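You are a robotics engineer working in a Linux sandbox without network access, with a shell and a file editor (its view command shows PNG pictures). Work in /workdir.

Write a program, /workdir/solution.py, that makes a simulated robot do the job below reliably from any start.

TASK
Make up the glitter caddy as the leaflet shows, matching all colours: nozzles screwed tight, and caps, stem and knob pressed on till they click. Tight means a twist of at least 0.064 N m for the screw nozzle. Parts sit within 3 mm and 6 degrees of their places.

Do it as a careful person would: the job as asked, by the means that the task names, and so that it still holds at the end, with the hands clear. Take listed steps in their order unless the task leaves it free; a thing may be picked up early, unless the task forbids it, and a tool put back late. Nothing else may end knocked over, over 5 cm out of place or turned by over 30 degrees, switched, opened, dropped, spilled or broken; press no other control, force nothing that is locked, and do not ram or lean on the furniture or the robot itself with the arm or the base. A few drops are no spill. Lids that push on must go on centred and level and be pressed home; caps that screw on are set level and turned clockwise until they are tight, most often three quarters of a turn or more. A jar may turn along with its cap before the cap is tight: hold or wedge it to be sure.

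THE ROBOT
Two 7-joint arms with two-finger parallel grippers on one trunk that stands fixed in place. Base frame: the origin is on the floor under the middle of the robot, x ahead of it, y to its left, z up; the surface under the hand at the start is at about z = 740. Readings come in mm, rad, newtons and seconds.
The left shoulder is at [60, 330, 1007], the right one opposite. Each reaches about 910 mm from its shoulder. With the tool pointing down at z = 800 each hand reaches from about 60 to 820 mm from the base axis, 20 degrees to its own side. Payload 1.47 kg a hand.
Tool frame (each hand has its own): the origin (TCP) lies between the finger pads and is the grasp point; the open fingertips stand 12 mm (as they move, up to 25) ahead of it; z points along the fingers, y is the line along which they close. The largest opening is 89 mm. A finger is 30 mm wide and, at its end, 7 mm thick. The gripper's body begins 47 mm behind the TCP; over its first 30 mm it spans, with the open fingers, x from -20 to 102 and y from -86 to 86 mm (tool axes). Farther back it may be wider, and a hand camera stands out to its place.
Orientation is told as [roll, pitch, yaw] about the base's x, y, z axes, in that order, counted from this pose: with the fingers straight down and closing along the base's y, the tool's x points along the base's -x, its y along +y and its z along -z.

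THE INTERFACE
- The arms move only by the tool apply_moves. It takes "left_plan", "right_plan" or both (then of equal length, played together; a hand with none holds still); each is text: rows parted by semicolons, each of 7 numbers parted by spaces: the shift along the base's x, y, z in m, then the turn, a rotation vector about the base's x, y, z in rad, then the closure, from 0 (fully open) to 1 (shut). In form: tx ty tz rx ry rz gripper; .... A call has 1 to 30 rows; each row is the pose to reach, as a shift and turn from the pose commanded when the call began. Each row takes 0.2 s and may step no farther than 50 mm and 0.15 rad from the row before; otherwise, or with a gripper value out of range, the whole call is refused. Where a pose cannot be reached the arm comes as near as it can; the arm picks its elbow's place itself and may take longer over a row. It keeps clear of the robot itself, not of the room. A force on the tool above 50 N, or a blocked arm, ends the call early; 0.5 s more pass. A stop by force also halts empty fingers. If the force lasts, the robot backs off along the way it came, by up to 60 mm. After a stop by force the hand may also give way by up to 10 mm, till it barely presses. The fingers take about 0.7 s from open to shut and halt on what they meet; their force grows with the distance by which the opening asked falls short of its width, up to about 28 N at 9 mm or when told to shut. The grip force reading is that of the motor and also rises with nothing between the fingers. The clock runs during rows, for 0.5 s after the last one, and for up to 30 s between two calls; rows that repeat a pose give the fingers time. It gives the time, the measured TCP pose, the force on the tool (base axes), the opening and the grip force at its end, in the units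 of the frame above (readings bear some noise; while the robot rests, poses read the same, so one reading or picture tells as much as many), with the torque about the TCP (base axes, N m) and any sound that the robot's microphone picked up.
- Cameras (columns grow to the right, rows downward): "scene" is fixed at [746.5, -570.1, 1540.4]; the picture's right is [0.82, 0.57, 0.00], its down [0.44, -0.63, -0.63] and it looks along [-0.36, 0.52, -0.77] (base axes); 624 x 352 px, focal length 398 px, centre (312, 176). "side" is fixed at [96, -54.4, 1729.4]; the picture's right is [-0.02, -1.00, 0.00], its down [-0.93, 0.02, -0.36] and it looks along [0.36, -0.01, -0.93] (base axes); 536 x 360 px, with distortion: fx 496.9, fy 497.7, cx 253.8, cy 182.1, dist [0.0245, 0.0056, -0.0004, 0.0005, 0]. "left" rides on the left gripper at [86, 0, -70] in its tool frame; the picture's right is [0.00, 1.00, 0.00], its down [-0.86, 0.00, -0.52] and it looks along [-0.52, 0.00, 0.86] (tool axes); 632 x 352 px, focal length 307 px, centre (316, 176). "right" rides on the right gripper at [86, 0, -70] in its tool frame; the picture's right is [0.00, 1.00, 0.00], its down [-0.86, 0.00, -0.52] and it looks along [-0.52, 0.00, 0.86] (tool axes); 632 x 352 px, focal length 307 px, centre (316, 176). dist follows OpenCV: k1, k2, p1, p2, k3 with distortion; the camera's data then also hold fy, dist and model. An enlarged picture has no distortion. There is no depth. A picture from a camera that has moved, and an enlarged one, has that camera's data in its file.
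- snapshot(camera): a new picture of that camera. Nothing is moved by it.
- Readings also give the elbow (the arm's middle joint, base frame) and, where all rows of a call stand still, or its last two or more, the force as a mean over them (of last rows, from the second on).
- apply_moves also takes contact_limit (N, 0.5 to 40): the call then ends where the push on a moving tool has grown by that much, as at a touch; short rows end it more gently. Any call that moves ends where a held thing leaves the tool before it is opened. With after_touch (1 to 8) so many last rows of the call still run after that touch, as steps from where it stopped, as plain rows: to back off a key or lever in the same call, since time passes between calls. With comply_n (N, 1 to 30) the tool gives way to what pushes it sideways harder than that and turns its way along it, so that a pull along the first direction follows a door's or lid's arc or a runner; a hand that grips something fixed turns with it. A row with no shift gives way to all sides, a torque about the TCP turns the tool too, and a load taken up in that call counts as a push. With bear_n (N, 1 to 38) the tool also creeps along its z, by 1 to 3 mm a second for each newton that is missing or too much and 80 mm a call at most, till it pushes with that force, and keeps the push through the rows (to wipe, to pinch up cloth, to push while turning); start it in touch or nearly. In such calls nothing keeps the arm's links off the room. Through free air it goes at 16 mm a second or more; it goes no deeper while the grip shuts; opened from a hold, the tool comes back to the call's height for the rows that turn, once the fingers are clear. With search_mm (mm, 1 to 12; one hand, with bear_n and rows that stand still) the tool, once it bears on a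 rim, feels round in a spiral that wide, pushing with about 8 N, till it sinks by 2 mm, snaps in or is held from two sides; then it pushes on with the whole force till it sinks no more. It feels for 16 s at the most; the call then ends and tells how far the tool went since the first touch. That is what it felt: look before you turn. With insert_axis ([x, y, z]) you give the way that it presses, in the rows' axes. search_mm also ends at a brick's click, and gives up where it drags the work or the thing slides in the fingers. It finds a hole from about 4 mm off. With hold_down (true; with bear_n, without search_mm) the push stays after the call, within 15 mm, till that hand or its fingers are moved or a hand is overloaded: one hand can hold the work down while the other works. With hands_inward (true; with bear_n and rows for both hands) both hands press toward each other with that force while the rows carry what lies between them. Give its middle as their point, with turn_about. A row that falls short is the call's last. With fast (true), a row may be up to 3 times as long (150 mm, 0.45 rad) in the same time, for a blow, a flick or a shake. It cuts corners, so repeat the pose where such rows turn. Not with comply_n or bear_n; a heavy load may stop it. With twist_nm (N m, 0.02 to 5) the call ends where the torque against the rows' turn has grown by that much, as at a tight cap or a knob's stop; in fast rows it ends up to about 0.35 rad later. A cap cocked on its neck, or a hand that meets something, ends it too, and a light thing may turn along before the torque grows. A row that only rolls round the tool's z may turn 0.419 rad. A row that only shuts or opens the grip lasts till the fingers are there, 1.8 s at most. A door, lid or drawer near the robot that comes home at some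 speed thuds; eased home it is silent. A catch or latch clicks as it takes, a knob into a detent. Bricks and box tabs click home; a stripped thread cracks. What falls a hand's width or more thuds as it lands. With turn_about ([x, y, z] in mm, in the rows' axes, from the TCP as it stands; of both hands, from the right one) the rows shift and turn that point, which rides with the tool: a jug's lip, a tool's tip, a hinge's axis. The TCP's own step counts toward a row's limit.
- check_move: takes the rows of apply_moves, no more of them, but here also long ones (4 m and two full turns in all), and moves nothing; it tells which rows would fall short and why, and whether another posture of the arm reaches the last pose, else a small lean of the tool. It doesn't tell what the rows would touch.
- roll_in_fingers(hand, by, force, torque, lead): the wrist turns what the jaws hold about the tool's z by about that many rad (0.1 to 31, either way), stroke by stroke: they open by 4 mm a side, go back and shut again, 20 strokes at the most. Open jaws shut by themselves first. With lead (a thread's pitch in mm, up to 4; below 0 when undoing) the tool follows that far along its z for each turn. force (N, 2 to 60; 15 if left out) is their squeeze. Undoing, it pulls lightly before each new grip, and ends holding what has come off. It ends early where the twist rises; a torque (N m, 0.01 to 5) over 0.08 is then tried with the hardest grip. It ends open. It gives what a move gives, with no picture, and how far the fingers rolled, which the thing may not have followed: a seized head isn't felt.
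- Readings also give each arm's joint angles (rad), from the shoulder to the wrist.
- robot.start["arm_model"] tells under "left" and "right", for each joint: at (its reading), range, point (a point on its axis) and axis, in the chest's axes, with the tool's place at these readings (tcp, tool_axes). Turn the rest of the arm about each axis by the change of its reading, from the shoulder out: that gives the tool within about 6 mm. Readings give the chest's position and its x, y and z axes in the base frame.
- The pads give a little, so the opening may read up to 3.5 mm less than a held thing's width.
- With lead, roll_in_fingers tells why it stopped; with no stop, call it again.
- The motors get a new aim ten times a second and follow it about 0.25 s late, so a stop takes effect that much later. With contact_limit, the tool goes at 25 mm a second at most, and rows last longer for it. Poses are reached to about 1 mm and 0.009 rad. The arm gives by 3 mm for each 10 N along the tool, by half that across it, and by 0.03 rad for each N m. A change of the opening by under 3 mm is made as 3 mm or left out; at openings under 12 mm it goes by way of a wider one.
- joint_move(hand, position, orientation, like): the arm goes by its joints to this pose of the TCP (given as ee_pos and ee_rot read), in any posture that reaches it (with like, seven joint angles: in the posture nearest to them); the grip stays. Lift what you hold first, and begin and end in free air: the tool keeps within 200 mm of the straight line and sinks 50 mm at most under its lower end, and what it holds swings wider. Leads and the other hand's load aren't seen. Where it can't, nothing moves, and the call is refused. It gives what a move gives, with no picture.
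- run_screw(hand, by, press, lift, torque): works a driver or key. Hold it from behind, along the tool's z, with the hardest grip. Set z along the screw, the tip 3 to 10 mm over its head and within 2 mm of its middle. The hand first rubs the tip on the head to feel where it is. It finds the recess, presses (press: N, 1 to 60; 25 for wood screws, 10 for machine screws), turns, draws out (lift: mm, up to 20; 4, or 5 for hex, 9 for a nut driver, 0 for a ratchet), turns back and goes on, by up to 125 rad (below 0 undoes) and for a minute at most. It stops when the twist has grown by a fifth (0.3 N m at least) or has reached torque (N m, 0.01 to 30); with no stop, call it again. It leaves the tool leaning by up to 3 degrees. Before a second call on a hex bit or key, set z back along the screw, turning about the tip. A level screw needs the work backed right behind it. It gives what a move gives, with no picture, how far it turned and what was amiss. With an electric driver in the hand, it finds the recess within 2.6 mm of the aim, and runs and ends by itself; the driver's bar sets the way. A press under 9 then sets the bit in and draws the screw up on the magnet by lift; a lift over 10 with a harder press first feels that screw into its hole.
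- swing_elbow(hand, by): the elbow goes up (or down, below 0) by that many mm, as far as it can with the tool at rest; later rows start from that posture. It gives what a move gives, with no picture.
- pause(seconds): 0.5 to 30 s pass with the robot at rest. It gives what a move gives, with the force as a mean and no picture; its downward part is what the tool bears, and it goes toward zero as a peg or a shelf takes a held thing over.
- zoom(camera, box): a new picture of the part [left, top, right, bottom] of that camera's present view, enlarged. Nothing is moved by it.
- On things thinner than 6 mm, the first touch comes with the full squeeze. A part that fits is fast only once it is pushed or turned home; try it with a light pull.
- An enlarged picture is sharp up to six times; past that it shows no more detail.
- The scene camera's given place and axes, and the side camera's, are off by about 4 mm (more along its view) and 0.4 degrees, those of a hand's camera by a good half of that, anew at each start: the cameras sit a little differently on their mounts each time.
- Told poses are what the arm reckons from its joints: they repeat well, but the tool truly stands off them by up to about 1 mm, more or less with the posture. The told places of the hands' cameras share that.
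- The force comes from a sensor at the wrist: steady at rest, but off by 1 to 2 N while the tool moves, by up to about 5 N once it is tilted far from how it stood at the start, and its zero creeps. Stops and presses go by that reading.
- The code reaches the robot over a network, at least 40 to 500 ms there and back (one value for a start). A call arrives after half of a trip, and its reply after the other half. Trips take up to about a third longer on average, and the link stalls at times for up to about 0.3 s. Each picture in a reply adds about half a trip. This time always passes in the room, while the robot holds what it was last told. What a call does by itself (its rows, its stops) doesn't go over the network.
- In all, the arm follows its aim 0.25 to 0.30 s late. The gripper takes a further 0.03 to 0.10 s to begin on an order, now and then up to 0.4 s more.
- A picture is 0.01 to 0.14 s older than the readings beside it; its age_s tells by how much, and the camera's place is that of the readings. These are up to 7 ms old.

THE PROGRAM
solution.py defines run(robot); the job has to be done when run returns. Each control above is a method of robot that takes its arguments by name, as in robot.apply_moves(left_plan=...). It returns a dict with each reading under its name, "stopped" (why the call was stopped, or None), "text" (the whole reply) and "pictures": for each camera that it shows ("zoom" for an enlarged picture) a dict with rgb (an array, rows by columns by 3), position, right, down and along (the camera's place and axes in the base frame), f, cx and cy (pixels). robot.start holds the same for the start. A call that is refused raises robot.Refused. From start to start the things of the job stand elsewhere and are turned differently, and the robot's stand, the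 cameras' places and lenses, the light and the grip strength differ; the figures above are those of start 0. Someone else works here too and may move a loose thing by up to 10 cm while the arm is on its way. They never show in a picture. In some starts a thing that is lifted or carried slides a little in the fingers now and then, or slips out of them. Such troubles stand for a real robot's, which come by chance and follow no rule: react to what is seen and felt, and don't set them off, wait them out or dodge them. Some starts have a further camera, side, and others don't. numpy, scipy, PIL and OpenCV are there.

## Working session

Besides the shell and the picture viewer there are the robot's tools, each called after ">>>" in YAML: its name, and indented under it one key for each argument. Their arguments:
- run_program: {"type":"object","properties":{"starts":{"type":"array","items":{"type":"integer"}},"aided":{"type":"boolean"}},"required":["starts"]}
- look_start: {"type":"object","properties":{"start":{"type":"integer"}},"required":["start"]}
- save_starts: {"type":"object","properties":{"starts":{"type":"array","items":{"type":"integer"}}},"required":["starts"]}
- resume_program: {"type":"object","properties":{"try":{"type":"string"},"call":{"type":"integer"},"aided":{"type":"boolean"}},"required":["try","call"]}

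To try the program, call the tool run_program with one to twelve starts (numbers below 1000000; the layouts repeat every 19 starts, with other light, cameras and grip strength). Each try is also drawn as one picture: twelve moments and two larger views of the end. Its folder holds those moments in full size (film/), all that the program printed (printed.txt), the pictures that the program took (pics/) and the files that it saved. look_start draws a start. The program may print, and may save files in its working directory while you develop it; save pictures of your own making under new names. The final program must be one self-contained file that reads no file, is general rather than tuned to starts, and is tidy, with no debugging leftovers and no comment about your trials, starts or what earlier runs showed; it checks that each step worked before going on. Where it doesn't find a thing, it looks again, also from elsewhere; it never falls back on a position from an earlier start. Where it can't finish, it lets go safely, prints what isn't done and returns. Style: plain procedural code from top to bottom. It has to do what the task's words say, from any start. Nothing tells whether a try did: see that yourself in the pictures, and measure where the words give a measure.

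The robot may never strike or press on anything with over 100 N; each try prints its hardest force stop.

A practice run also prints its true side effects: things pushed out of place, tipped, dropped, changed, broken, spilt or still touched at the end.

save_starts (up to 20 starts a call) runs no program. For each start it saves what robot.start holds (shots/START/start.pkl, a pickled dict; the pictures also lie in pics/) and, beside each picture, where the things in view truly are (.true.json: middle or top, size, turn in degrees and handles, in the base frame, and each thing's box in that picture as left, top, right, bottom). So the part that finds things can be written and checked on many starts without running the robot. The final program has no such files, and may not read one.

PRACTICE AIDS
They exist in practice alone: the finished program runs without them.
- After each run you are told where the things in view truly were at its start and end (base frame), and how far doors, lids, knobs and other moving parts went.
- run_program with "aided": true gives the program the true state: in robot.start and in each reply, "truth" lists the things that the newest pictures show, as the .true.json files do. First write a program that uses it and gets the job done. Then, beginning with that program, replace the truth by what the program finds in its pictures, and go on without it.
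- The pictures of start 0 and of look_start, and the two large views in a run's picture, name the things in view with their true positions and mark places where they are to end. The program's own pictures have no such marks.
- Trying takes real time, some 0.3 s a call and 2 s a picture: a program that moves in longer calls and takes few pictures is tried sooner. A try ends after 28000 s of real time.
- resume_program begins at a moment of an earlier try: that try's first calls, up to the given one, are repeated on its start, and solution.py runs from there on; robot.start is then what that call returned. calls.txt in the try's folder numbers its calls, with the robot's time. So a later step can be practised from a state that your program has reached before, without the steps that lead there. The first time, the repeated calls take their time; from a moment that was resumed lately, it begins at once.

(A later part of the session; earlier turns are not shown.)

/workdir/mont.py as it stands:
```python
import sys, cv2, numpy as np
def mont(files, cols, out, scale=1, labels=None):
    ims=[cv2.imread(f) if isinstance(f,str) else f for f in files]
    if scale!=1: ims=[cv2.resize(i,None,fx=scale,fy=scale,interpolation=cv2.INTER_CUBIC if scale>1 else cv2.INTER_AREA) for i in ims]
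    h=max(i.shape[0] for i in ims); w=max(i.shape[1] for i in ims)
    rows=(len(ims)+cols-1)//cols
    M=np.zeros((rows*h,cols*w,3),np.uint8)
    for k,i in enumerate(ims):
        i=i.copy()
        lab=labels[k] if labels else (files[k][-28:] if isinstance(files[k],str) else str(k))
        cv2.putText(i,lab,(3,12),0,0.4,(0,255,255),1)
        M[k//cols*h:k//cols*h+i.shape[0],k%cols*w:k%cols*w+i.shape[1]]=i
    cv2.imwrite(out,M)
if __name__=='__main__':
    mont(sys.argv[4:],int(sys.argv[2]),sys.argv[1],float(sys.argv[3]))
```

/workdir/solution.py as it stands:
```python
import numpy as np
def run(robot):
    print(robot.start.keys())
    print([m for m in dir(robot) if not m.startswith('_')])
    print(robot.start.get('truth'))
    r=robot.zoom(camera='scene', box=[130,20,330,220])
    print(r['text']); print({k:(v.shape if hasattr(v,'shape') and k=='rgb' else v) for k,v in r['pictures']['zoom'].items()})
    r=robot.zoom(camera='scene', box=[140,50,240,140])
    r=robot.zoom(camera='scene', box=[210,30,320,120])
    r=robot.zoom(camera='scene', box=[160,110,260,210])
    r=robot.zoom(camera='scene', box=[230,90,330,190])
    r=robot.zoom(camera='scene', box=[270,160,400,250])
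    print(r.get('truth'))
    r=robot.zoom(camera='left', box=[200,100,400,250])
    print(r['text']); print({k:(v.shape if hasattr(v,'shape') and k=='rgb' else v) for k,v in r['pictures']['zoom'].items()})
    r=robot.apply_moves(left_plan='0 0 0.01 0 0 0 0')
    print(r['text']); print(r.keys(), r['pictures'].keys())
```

View /workdir/v/a.png

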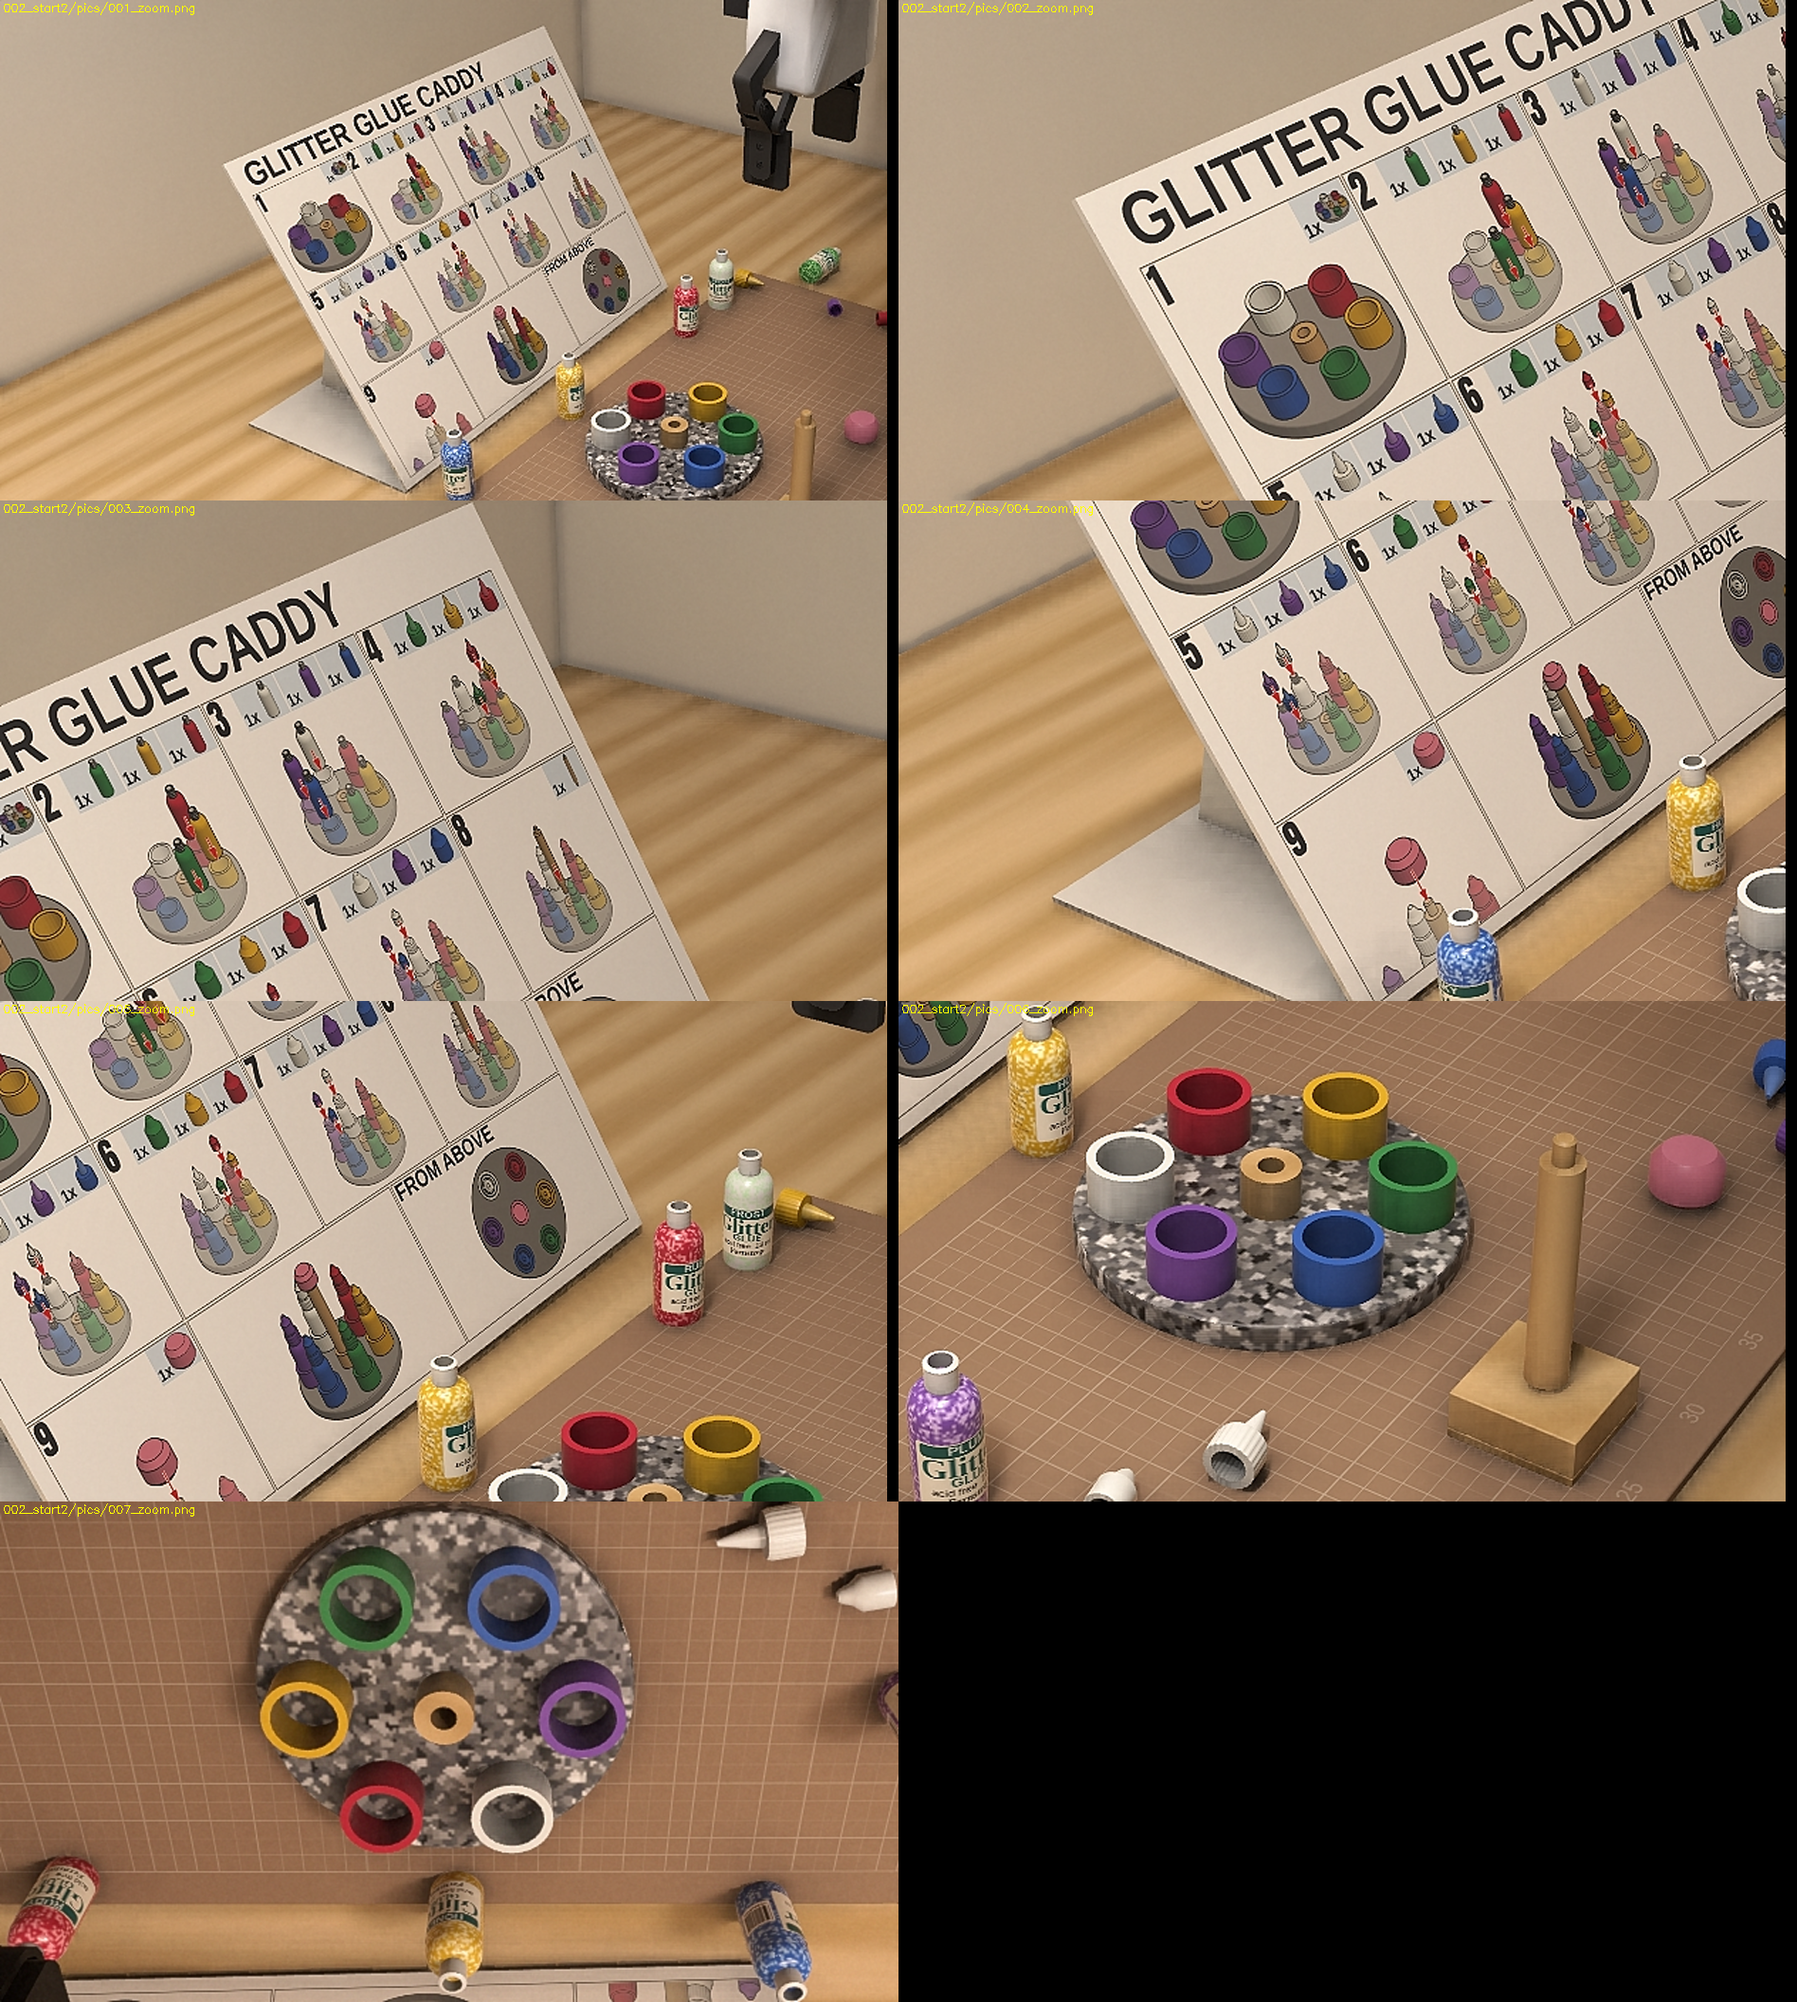

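View /workdir/runs/002_start2/film.png

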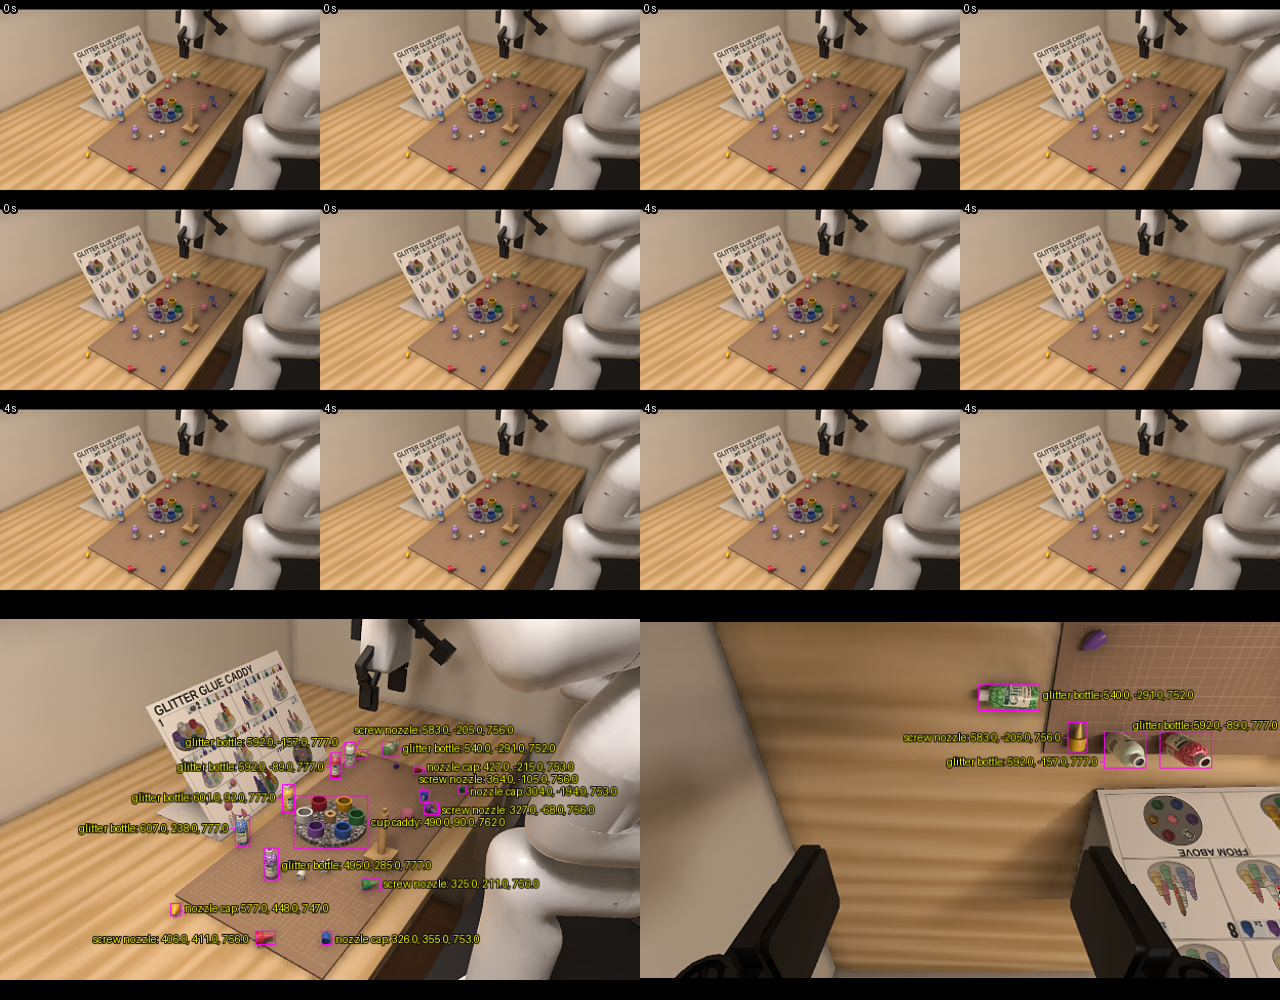

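```bash
cd /workdir; python3 - <<'E'
import json,glob,pickle,numpy as np
from scipy.spatial.transform import Rotation as Ro
R0=np.diag([-1.,1,-1])
np.set_printoptions(precision=3,suppress=True,linewidth=200)
for s in range(19):
    d=pickle.load(open(f'shots/{s}/start.pkl','rb'))
    out=f'{s} {[c[:2] for c in d["pictures"]]} chest {d["chest position"]} '
    for h in ('left','right'):
        p=d['pictures'][h]; R=Ro.from_euler('xyz',d[h+'_ee_rot']).as_matrix()@R0
        out+=f"| {np.round(R.T@(p['position']-d[h+'_ee_pos']),1)} {R.T@p['along']} f{p['f']} {p['rgb'].shape[:2]} {'dist' in p} sh{d['arm_model'][h]['point'][0]}"
    print(out)
for s in range(19):
    T={}
    for f in glob.glob(f'shots/{s}/pics/*.true.json'):
        for t in json.load(open(f))['things']:
            T[(t['name'],tuple(t['centre']))]=t
    T=list(T.values())
    c=[t for t in T if 'caddy' in t['name']][0]
    P=np.array([t['centre'] for t in T])
    print(s,'caddy',c['centre'],c['yaw'],'x',P[:,0].min(),P[:,0].max(),'y',P[:,1].min(),P[:,1].max(),'bottles',[(t['tilt'],int(t['centre'][0]),int(t['centre'][2])) for t in T if 'bottle' in t['name'] and (t['tilt'] or t['centre'][2]!=777)],'small',[(t['name'][0],t['tilt'],int(t['centre'][2])) for t in T if 'nozzle' in t['name'] and abs(t['tilt']-90)>2])
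E
```

```text
0 ['sc', 'ri', 'le', 'si'] chest [-0.2, 0.0, 1007.0] | [ 85.7  -0.1 -70.3] [-0.518  0.001  0.855] f307.3 (352, 632) False sh[60.0, 330.0, 0.0]| [ 85.4  -0.2 -69.4] [-0.519  0.001  0.855] f307.3 (352, 632) False sh[60.0, -330.0, 0.0]
1 ['sc', 'ri', 'le', 'si'] chest [-0.0, 0.1, 1007.1] | [ 85.5  -0.1 -70.5] [-0.517 -0.     0.856] f307.3 (352, 632) False sh[60.0, 330.0, 0.0]| [ 85.8   0.5 -69.6] [-0.516 -0.     0.856] f307.3 (352, 632) False sh[60.0, -330.0, 0.0]
2 ['sc', 'ri', 'le', 'si'] chest [-0.2, 0.0, 1006.9] | [ 85.5   0.2 -70.3] [-0.516 -0.001  0.856] f307.3 (352, 632) False sh[60.0, 330.0, 0.0]| [ 86.   -0.1 -69.5] [-0.515  0.     0.857] f307.3 (352, 632) False sh[60.0, -330.0, 0.0]
3 ['sc', 'ri', 'le', 'si'] chest [0.1, 0.1, 1006.9] | [ 85.6  -0.  -70.4] [-0.517 -0.001  0.856] f307.3 (352, 632) False sh[60.0, 330.0, 0.0]| [ 85.5   0.4 -69.5] [-0.517 -0.     0.856] f307.3 (352, 632) False sh[60.0, -330.0, 0.0]
4 ['sc', 'ri', 'le', 'si'] chest [-0.1, -0.0, 1006.9] | [ 85.8   0.1 -70.3] [-0.518 -0.001  0.856] f307.3 (352, 632) False sh[60.0, 330.0, 0.0]| [ 86.1   0.2 -69.7] [-0.517 -0.002  0.856] f307.3 (352, 632) False sh[60.0, -330.0, 0.0]
5 ['sc', 'ri', 'le', 'si'] chest [-0.1, -0.1, 1007.1] | [ 85.6  -0.1 -70.4] [-0.517  0.001  0.856] f307.3 (352, 632) False sh[60.0, 330.0, 0.0]| [ 85.   -0.2 -69.5] [-0.516  0.     0.857] f307.3 (352, 632) False sh[60.0, -330.0, 0.0]
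6 ['sc', 'ri', 'le', 'si'] chest [-0.1, -0.0, 1007.1] | [ 85.8   0.1 -70.6] [-0.517  0.002  0.856] f307.3 (352, 632) False sh[60.0, 330.0, 0.0]| [ 85.7   0.5 -69.5] [-0.517  0.001  0.856] f307.3 (352, 632) False sh[60.0, -330.0, 0.0]
7 ['sc', 'ri', 'le', 'si'] chest [0.1, 0.0, 1007.0] | [ 85.6   0.2 -70.1] [-0.518 -0.001  0.856] f307.3 (352, 632) False sh[60.0, 330.0, 0.0]| [ 85.8  -0.2 -69.3] [-0.518 -0.     0.856] f307.3 (352, 632) False sh[60.0, -330.0, 0.0]
8 ['sc', 'ri', 'le', 'si'] chest [0.1, -0.0, 1006.9] | [ 85.6  -0.1 -70.4] [-0.517 -0.     0.856] f307.3 (352, 632) False sh[60.0, 330.0, 0.0]| [ 85.4   0.1 -69.4] [-0.516 -0.001  0.856] f307.3 (352, 632) False sh[60.0, -330.0, 0.0]
9 ['sc', 'ri', 'le', 'si'] chest [-0.0, -0.1, 1006.9] | [ 86.2  -0.2 -70. ] [-0.518 -0.001  0.855] f307.3 (352, 632) False sh[60.0, 330.0, 0.0]| [ 85.4  -0.1 -69.2] [-0.518  0.     0.855] f307.3 (352, 632) False sh[60.0, -330.0, 0.0]
10 ['sc', 'ri', 'le', 'si'] chest [-0.1, 0.2, 1006.9] | [ 85.7   0.2 -70.2] [-0.518 -0.001  0.856] f307.3 (352, 632) False sh[60.0, 330.0, 0.0]| [ 85.3   0.2 -69.4] [-0.518 -0.     0.856] f307.3 (352, 632) False sh[60.0, -330.0, 0.0]
11 ['sc', 'ri', 'le', 'si'] chest [0.1, 0.0, 1007.0] | [ 85.5   0.1 -70.1] [-0.519 -0.     0.855] f307.3 (352, 632) False sh[60.0, 330.0, 0.0]| [ 85.9   0.2 -69.5] [-0.517  0.001  0.856] f307.3 (352, 632) False sh[60.0, -330.0, 0.0]
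12 ['sc', 'ri', 'le', 'si'] chest [0.1, 0.0, 1007.0] | [ 85.6   0.2 -70.1] [-0.516  0.001  0.856] f307.3 (352, 632) False sh[60.0, 330.0, 0.0]| [ 85.9  -0.3 -69.5] [-0.516  0.     0.857] f307.3 (352, 632) False sh[60.0, -330.0, 0.0]
13 ['sc', 'ri', 'le', 'si'] chest [-0.1, 0.1, 1007.1] | [ 85.5   0.1 -70.4] [-0.518 -0.002  0.856] f307.3 (352, 632) False sh[60.0, 330.0, 0.0]| [ 85.7  -0.2 -69.7] [-0.517 -0.002  0.856] f307.3 (352, 632) False sh[60.0, -330.0, 0.0]
14 ['sc', 'ri', 'le', 'si'] chest [0.1, 0.1, 1007.1] | [ 85.6   0.1 -70.5] [-0.518  0.001  0.856] f307.3 (352, 632) False sh[60.0, 330.0, 0.0]| [ 85.6   0.3 -69.4] [-0.518  0.     0.856] f307.3 (352, 632) False sh[60.0, -330.0, 0.0]
15 ['sc', 'ri', 'le', 'si'] chest [-0.1, -0.0, 1007.0] | [ 85.6   0.3 -70.5] [-0.517 -0.002  0.856] f307.3 (352, 632) False sh[60.0, 330.0, 0.0]| [ 87.6  -0.  -68.4] [-0.518  0.     0.855] f307.3 (352, 632) False sh[60.0, -330.0, 0.0]
16 ['sc', 'ri', 'le', 'si'] chest [-0.2, -0.0, 1007.0] | [ 87.    0.  -69.8] [-0.517  0.001  0.856] f307.3 (352, 632) False sh[60.0, 330.0, 0.0]| [ 85.5  -0.6 -69.3] [-0.518  0.001  0.855] f307.3 (352, 632) False sh[60.0, -330.0, 0.0]
17 ['sc', 'ri', 'le', 'si'] chest [0.1, 0.1, 1007.1] | [ 85.5   0.  -70.4] [-0.518 -0.     0.855] f307.3 (352, 632) False sh[60.0, 330.0, 0.0]| [ 86.2  -0.1 -69.7] [-0.519 -0.     0.855] f307.3 (352, 632) False sh[60.0, -330.0, 0.0]
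18 ['sc', 'ri', 'le', 'si'] chest [0.0, -0.2, 1006.9] | [ 85.4   0.  -70.4] [-0.518  0.002  0.855] f307.3 (352, 632) False sh[60.0, 330.0, 0.0]| [ 85.6   0.4 -70. ] [-0.517  0.001  0.856] f307.3 (352, 632) False sh[60.0, -330.0, 0.0]
0 caddy [491.0, -16.0, 762.0] -90.0 x 267.0 639.0 y -402.0 288.0 bottles [(72, 639, 761)] small [('s', 0, 755)]
1 caddy [436.0, 123.0, 762.0] 20.0 x 251.0 589.0 y -237.0 439.0 bottles [(73, 588, 761), (73, 588, 761), (72, 589, 761)] small []
2 caddy [490.0, 90.0, 762.0] -90.0 x 304.0 607.0 y -291.0 448.0 bottles [(90, 540, 752)] small []
3 caddy [490.0, 90.0, 762.0] -90.0 x 278.0 650.0 y -207.0 404.0 bottles [(75, 639, 760), (90, 650, 752)] small []
4 caddy [440.0, -60.0, 762.0] -90.0 x 247.0 590.0 y -401.0 291.0 bottles [(75, 589, 760), (0, 590, 772)] small []
5 caddy [490.0, -60.0, 762.0] -90.0 x 265.0 657.0 y -423.0 290.0 bottles [(90, 642, 752), (90, 657, 753)] small []
6 caddy [544.0, 40.0, 762.0] -90.0 x 323.0 656.0 y -269.0 387.0 bottles [] small []
7 caddy [440.0, 140.0, 762.0] -90.0 x 267.0 588.0 y -235.0 500.0 bottles [(69, 588, 762), (90, 323, 752)] small [('s', 118, 748)]
8 caddy [492.0, 27.0, 762.0] 100.0 x 315.0 638.0 y -325.0 393.0 bottles [(90, 424, 752), (76, 638, 759)] small [('n', 118, 747)]
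9 caddy [440.0, 40.0, 762.0] -90.0 x 227.0 606.0 y -338.0 399.0 bottles [(90, 606, 752), (90, 463, 753)] small []
10 caddy [502.0, 52.0, 762.0] -179.0 x 275.0 634.0 y -281.0 348.0 bottles [(0, 634, 772), (0, 632, 772)] small []
11 caddy [590.0, 190.0, 762.0] -90.0 x 434.0 704.0 y -160.0 509.0 bottles [] small []
12 caddy [440.0, -10.0, 762.0] -90.0 x 220.0 606.0 y -380.0 264.0 bottles [(88, 591, 754), (90, 603, 753), (90, 606, 753)] small []
13 caddy [540.0, 140.0, 762.0] -90.0 x 322.0 689.0 y -209.0 462.0 bottles [(74, 689, 760)] small []
14 caddy [442.0, -51.0, 762.0] -89.0 x 257.0 590.0 y -362.0 297.0 bottles [(71, 590, 762), (73, 588, 761)] small []
15 caddy [490.0, 90.0, 762.0] -90.0 x 271.0 603.0 y -211.0 444.0 bottles [] small []
16 caddy [443.0, 79.0, 762.0] -91.0 x 225.0 578.0 y -280.0 442.0 bottles [(0, 578, 772)] small []
17 caddy [619.0, 79.0, 762.0] -12.0 x 350.0 755.0 y -261.0 395.0 bottles [(90, 755, 753), (0, 583, 772)] small []
18 caddy [500.0, 12.0, 762.0] -100.0 x 324.0 673.0 y -320.0 304.0 bottles [(0, 669, 772), (90, 673, 752)] small []
```

```bash
cd /workdir; mkdir -p dev; cat > dev/base0.py <<'E'
import numpy as np, cv2, pickle
from scipy.spatial.transform import Rotation as Ro
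np.set_printoptions(precision=3,suppress=True,linewidth=200)
R0=np.diag([-1.,1,-1])
S={'grip':{'left':0.,'right':0.},'log':[]}
def unit(v):
    v=np.asarray(v,float); return v/np.linalg.norm(v)
def note(r):
    if 'left_ee_pos' in r: S['now']=r
    return r
def pose(h):
    r=S['now']; return np.array(r[h+'_ee_pos']), Ro.from_euler('xyz',r[h+'_ee_rot']).as_matrix()@R0
def frame(az,tilt=0.):
    """camera side toward azimuth az (deg); tilt>0 leans the hand away from the camera side"""
    a=np.radians(az); t=np.radians(tilt)
    x=np.array([np.cos(a),np.sin(a),0]); z=np.array([0,0,-1.])
    x,z=x*np.cos(t)-z*np.sin(t), z*np.cos(t)+x*np.sin(t)
    return np.column_stack([x,np.cross(z,x),z])
def rows(h,lst,**kw):
    txt='; '.join(' '.join(f'{v:.5f}' for v in (*(np.asarray(t)/1000),*w,g)) for t,w,g in lst)
    S['grip'][h]=lst[-1][2]
    return note(S['robot'].apply_moves(**{h+'_plan':txt},**kw))
def move(h,p,R=None,g=None,step=40,turn=0.14,hold=0,**kw):
    p0,Rn=pose(h); R=Rn if R is None else R; g=S['grip'][h] if g is None else g
    d=np.asarray(p,float)-p0; w=Ro.from_matrix(R@Rn.T).as_rotvec()
    n=int(max(1,np.ceil(np.linalg.norm(d)/step),np.ceil(np.linalg.norm(w)/turn)))
    return rows(h,[(d*min(k,n)/n,w*min(k,n)/n,g) for k in range(1,n+1+hold)],**kw)
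def shift(h,d,g=None,step=40,hold=0,**kw):
    g=S['grip'][h] if g is None else g; d=np.asarray(d,float)
    n=int(max(1,np.ceil(np.linalg.norm(d)/step)))
    return rows(h,[(d*min(k,n)/n,np.zeros(3),g) for k in range(1,n+1+hold)],**kw)
def grip(h,g): return rows(h,[(np.zeros(3),np.zeros(3),g)])
def proj(c,P):
    d=np.asarray(P,float)-c['position']; z=d@c['along']
    return np.stack([c['cx']+c['f']*(d@c['right'])/z,c['cy']+c['f']*(d@c['down'])/z],-1)
def nominal(h):
    p,R=pose(h)
    return dict(position=p+R@[85.6,0,-70],right=R[:,1],down=R@[-.856,0,-.517],along=R@[-.517,0,.856],f=307.3,cx=316,cy=176)
def snap(h,name=None):
    c=S['robot'].snapshot(camera=h)['pictures'][h]; keep(h,c,name); return c
def keep(h,c,name):
    c['name']=name; c['hand']=h
    if h in('left','right'): c['tool']=pose(h); c['width']=S['now'][h+'_width']
    S['log'].append(c)
def zoom(h,P,k,name=None):
    u,v=proj(nominal(h) if h in('left','right') else S['robot'].start['pictures'][h],P); w,hh=316/k,176/k
    u=np.clip(u,w,632-w); v=np.clip(v,hh,352-hh)
    c=S['robot'].zoom(camera=h,box=[float(u-w),float(v-hh),float(u+w),float(v+hh)])['pictures']['zoom']; keep(h,c,name); return c
def aim(h,P,az,dist,tilt=0.):
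    R=frame(az,tilt); return np.asarray(P,float)-R@(np.array([85.6,0,-70])+dist*np.array([-.517,0,.856])),R
def show(h,tag=''):
    r=S['now']; print(tag,r['time_s'],r[h+'_ee_pos'],r[h+'_ee_rot'],'F',r[h+'_contact_force'],'T',r[h+'_ft_torque'],'w',r[h+'_width'],r[h+'_finger_force'],'q',r[h+'_joint angles'],r['stopped'],extra(r))
def extra(r):
    return [l for l in r['text'].split('\n') if not l.startswith(('left_','right_','chest','time_s','left joints','right joints'))]
def begin(robot):
    S['robot']=robot; note(robot.start)
def dump(): pickle.dump(S['log'],open('log.pkl','wb'))
E
cat > dev/e1.py <<'E'
def run(robot):
    begin(robot)
    h='left'
    r=robot.joint_move(hand=h,position=[400,200,1000],orientation=[0,0,np.pi/2],like=[0.4,0,0,1.3,0,1.3,-1.0]); note(r); print(r['text'])
    r=robot.joint_move(hand='right',position=[300,-400,1050],orientation=[0,0,np.pi],like=[0,-0.5,0,1.3,0,1.3,0]); note(r); print(r['text'])
    show(h); snap(h,'high')
    # red nozzle
    for az,tilt,dist in ((-90,0,190),(-60,-30,190),(0,0,190),(90,0,190)):
        p,R=aim(h,[442,208,756],az,dist,tilt); move(h,p,R); show(h,f'{p}')
        zoom(h,[442,208,756],5,'nozzle')
    snap(h,'open')
    for g in (0.5,0.7,0.8,1.0):
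        grip(h,g); show(h,f'g{g}'); snap(h,f'g{g}')
    grip(h,0)
    shift(h,[0,0,100])
    p,R=aim(h,[491,-16,775],90,230,-20); move(h,p,R); show(h,f'{p}'); zoom(h,[491,-16,775],1.3,'caddy')
    p,R=aim(h,[491,-16,775],0,230,0); move(h,p+[0,0,60],R); show(h,f'{p}'); zoom(h,[491,-16,775],1.3,'caddy')
    print(robot.check_move(left_plan='0 0 0 0 0 2 0; 0 0 0 0 0 4 0; 0.8 0 0 0 0 4 0'))
    dump()
E
cat dev/base0.py dev/e1.py > solution.py
```

```text
(no output)
```

>>> run_program:
  starts: [0]

```text
start 0: the program ran to its end; ended at 29 s after 27 calls; force stops 0; side effects: none; picture: runs/003_start0/film.png
truly, at the start (base frame, mm): cup caddy middle [491.0, -16.0, 762.0], turned -90.0 degrees; glitter bottle middle [594.0, 112.0, 777.0], turned -176.0 degrees; glitter bottle middle [639.0, -142.0, 761.0], turned -38.0 degrees; glitter bottle middle [586.0, -334.0, 777.0], turned -15.0 degrees; glitter bottle middle [596.0, 231.0, 777.0], turned -152.0 degrees; glitter bottle middle [548.0, 245.0, 777.0], turned 23.0 degrees; glitter bottle middle [391.0, -214.0, 777.0], turned 105.0 degrees; screw nozzle middle [442.0, 208.0, 756.0], turned 49.0 degrees; nozzle cap middle [466.0, -259.0, 753.0], turned 42.0 degrees; screw nozzle middle [542.0, -295.0, 756.0], turned 11.0 degrees; nozzle cap middle [481.0, 288.0, 753.0], turned -3.0 degrees; screw nozzle middle [267.0, -128.0, 755.0], turned -151.0 degrees; nozzle cap middle [416.0, -127.0, 753.0], turned 14.0 degrees; screw nozzle middle [396.0, -402.0, 750.0], turned 120.0 degrees; nozzle cap middle [444.0, -167.0, 753.0], turned -99.0 degrees; screw nozzle middle [357.0, -34.0, 756.0], turned 5.0 degrees
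truly, at the end (base frame, mm): cup caddy middle [491.0, -16.0, 762.0], turned -90.0 degrees; glitter bottle middle [594.0, 112.0, 777.0], turned -176.0 degrees; glitter bottle middle [639.0, -142.0, 761.0], turned -38.0 degrees; glitter bottle middle [586.0, -334.0, 777.0], turned -15.0 degrees; glitter bottle middle [596.0, 231.0, 777.0], turned -152.0 degrees; glitter bottle middle [548.0, 245.0, 777.0], turned 23.0 degrees; glitter bottle middle [391.0, -214.0, 777.0], turned 105.0 degrees; screw nozzle middle [442.0, 208.0, 756.0], turned 49.0 degrees; nozzle cap middle [466.0, -259.0, 753.0], turned 42.0 degrees; screw nozzle middle [542.0, -295.0, 756.0], turned 11.0 degrees; nozzle cap middle [481.0, 288.0, 753.0], turned -3.0 degrees; screw nozzle middle [267.0, -128.0, 755.0], turned -151.0 degrees; nozzle cap middle [416.0, -127.0, 753.0], turned 14.0 degrees; screw nozzle middle [396.0, -402.0, 750.0], turned 120.0 degrees; nozzle cap middle [444.0, -167.0, 753.0], turned -99.0 degrees; screw nozzle middle [357.0, -34.0, 756.0], turned 5.0 degrees

right_elbow: [-56.1, -565.9, 1146.2]
chest position: [-0.2, 0.0, 1007.0]
chest axes: [[1.0, 0.0, 0.0], [0.0, 1.0, 0.0], [0.0, 0.0, 1.0]]
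 6.6 [399.7, 199.8, 1000.0] [0.002, 0.004, 1.573] F [0.0, 0.2, -0.2] T [-0.03, 0.0, 0.0] w 88.9 0.1 q [0.618, -0.387, -0.222, 2.318, -0.086, 1.204, -1.126] None []
[442.   195.37 848.64] 8.2 [442.1, 196.1, 848.1] [0.0, -0.003, 1.573] F [-0.2, 0.3, -0.3] T [-0.04, -0.03, -0.01] w 88.9 0.1 q [0.609, -0.026, -0.271, 2.447, -0.016, 0.723, -1.218] None []
[470.629 158.413 829.914] 10.2 [470.8, 157.4, 830.9] [-0.003, -0.525, 2.096] F [0.5, 0.2, 0.2] T [-0.04, 0.05, 0.04] w 88.9 0.1 q [0.728, 0.456, -0.229, 1.854, -0.173, 1.302, -0.463] None []
[454.63 208.   848.64] 12.8 [454.4, 208.7, 848.3] [0.005, -0.002, 3.142] F [-0.3, -0.1, 0.0] T [0.02, -0.04, 0.0] w 88.9 0.1 q [0.654, -0.003, -0.358, 2.421, 0.007, 0.724, 0.291] None []
[442.   220.63 848.64] 16.0 [442.2, 220.5, 848.0] [-0.004, 0.003, -1.572] F [0.0, 0.1, -0.2] T [-0.02, 0.0, 0.01] w 88.9 0.1 q [0.585, -0.049, -0.305, 2.471, -0.026, 0.721, 1.868] None []
g0.5 17.6 [442.2, 220.5, 848.6] [-0.004, 0.003, -1.576] F [0.0, -0.1, -0.3] T [0.02, 0.0, 0.0] w 44.5 0.1 q [0.586, -0.051, -0.305, 2.471, -0.026, 0.723, 1.866] None []
g0.7 18.7 [442.2, 220.5, 848.6] [-0.004, 0.003, -1.576] F [-0.1, -0.2, -0.3] T [0.03, -0.01, 0.0] w 26.5 0.0 q [0.586, -0.051, -0.305, 2.471, -0.026, 0.723, 1.866] None []
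g0.8 19.9 [442.2, 220.5, 848.6] [-0.004, 0.003, -1.576] F [-0.1, -0.1, -0.1] T [0.02, -0.01, 0.0] w 17.2 0.1 q [0.586, -0.051, -0.305, 2.471, -0.026, 0.723, 1.866] None []
g1.0 21.1 [442.2, 220.5, 848.6] [-0.004, 0.003, -1.576] F [-0.1, -0.1, -0.3] T [0.01, 0.0, 0.0] w 0.0 20.7 q [0.586, -0.051, -0.305, 2.471, -0.026, 0.723, 1.866] None []
[491.     58.697 882.836] 25.9 [491.4, 58.2, 882.3] [-0.003, -0.347, -1.576] F [-0.5, 0.3, 0.0] T [-0.04, -0.07, 0.03] w 88.9 0.1 q [0.728, 0.159, -0.269, 2.164, 0.539, 0.742, 1.642] None []
[524.31 -16.   901.88] 29.1 [523.6, -15.6, 962.0] [-0.002, 0.0, 3.14] F [-0.3, 0.2, 0.0] T [-0.02, -0.04, 0.0] w 88.9 0.0 q [0.768, 0.375, -0.155, 1.571, 0.059, 1.203, 0.6] None []
{'stopped': None, 'text': 'left hand would fall short: row 2, 3 (row 2: joint 7 at its end (1 is at the shoulder); short by 0.0 mm and 0.908 rad; no clear posture reaches the last pose from here)', 'left hand would fall short': 'row 2, 3 (row 2: joint 7 at its end (1 is at the shoulder); short by 0.0 mm and 0.908 rad; no clear posture reaches the last pose from here)', 'pictures': {}}
```

```bash
cd /workdir; ls runs/003_start0 runs/003_start0/pics | head -12; python3 mont.py v/a.png 3 1 $(ls runs/003_start0/pics/*.png | grep -v 000_)
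```

```text
runs/003_start0:
calls.txt
film
film.png
log.pkl
pics
printed.txt
solution.py

runs/003_start0/pics:
000_left.json
000_left.png
```

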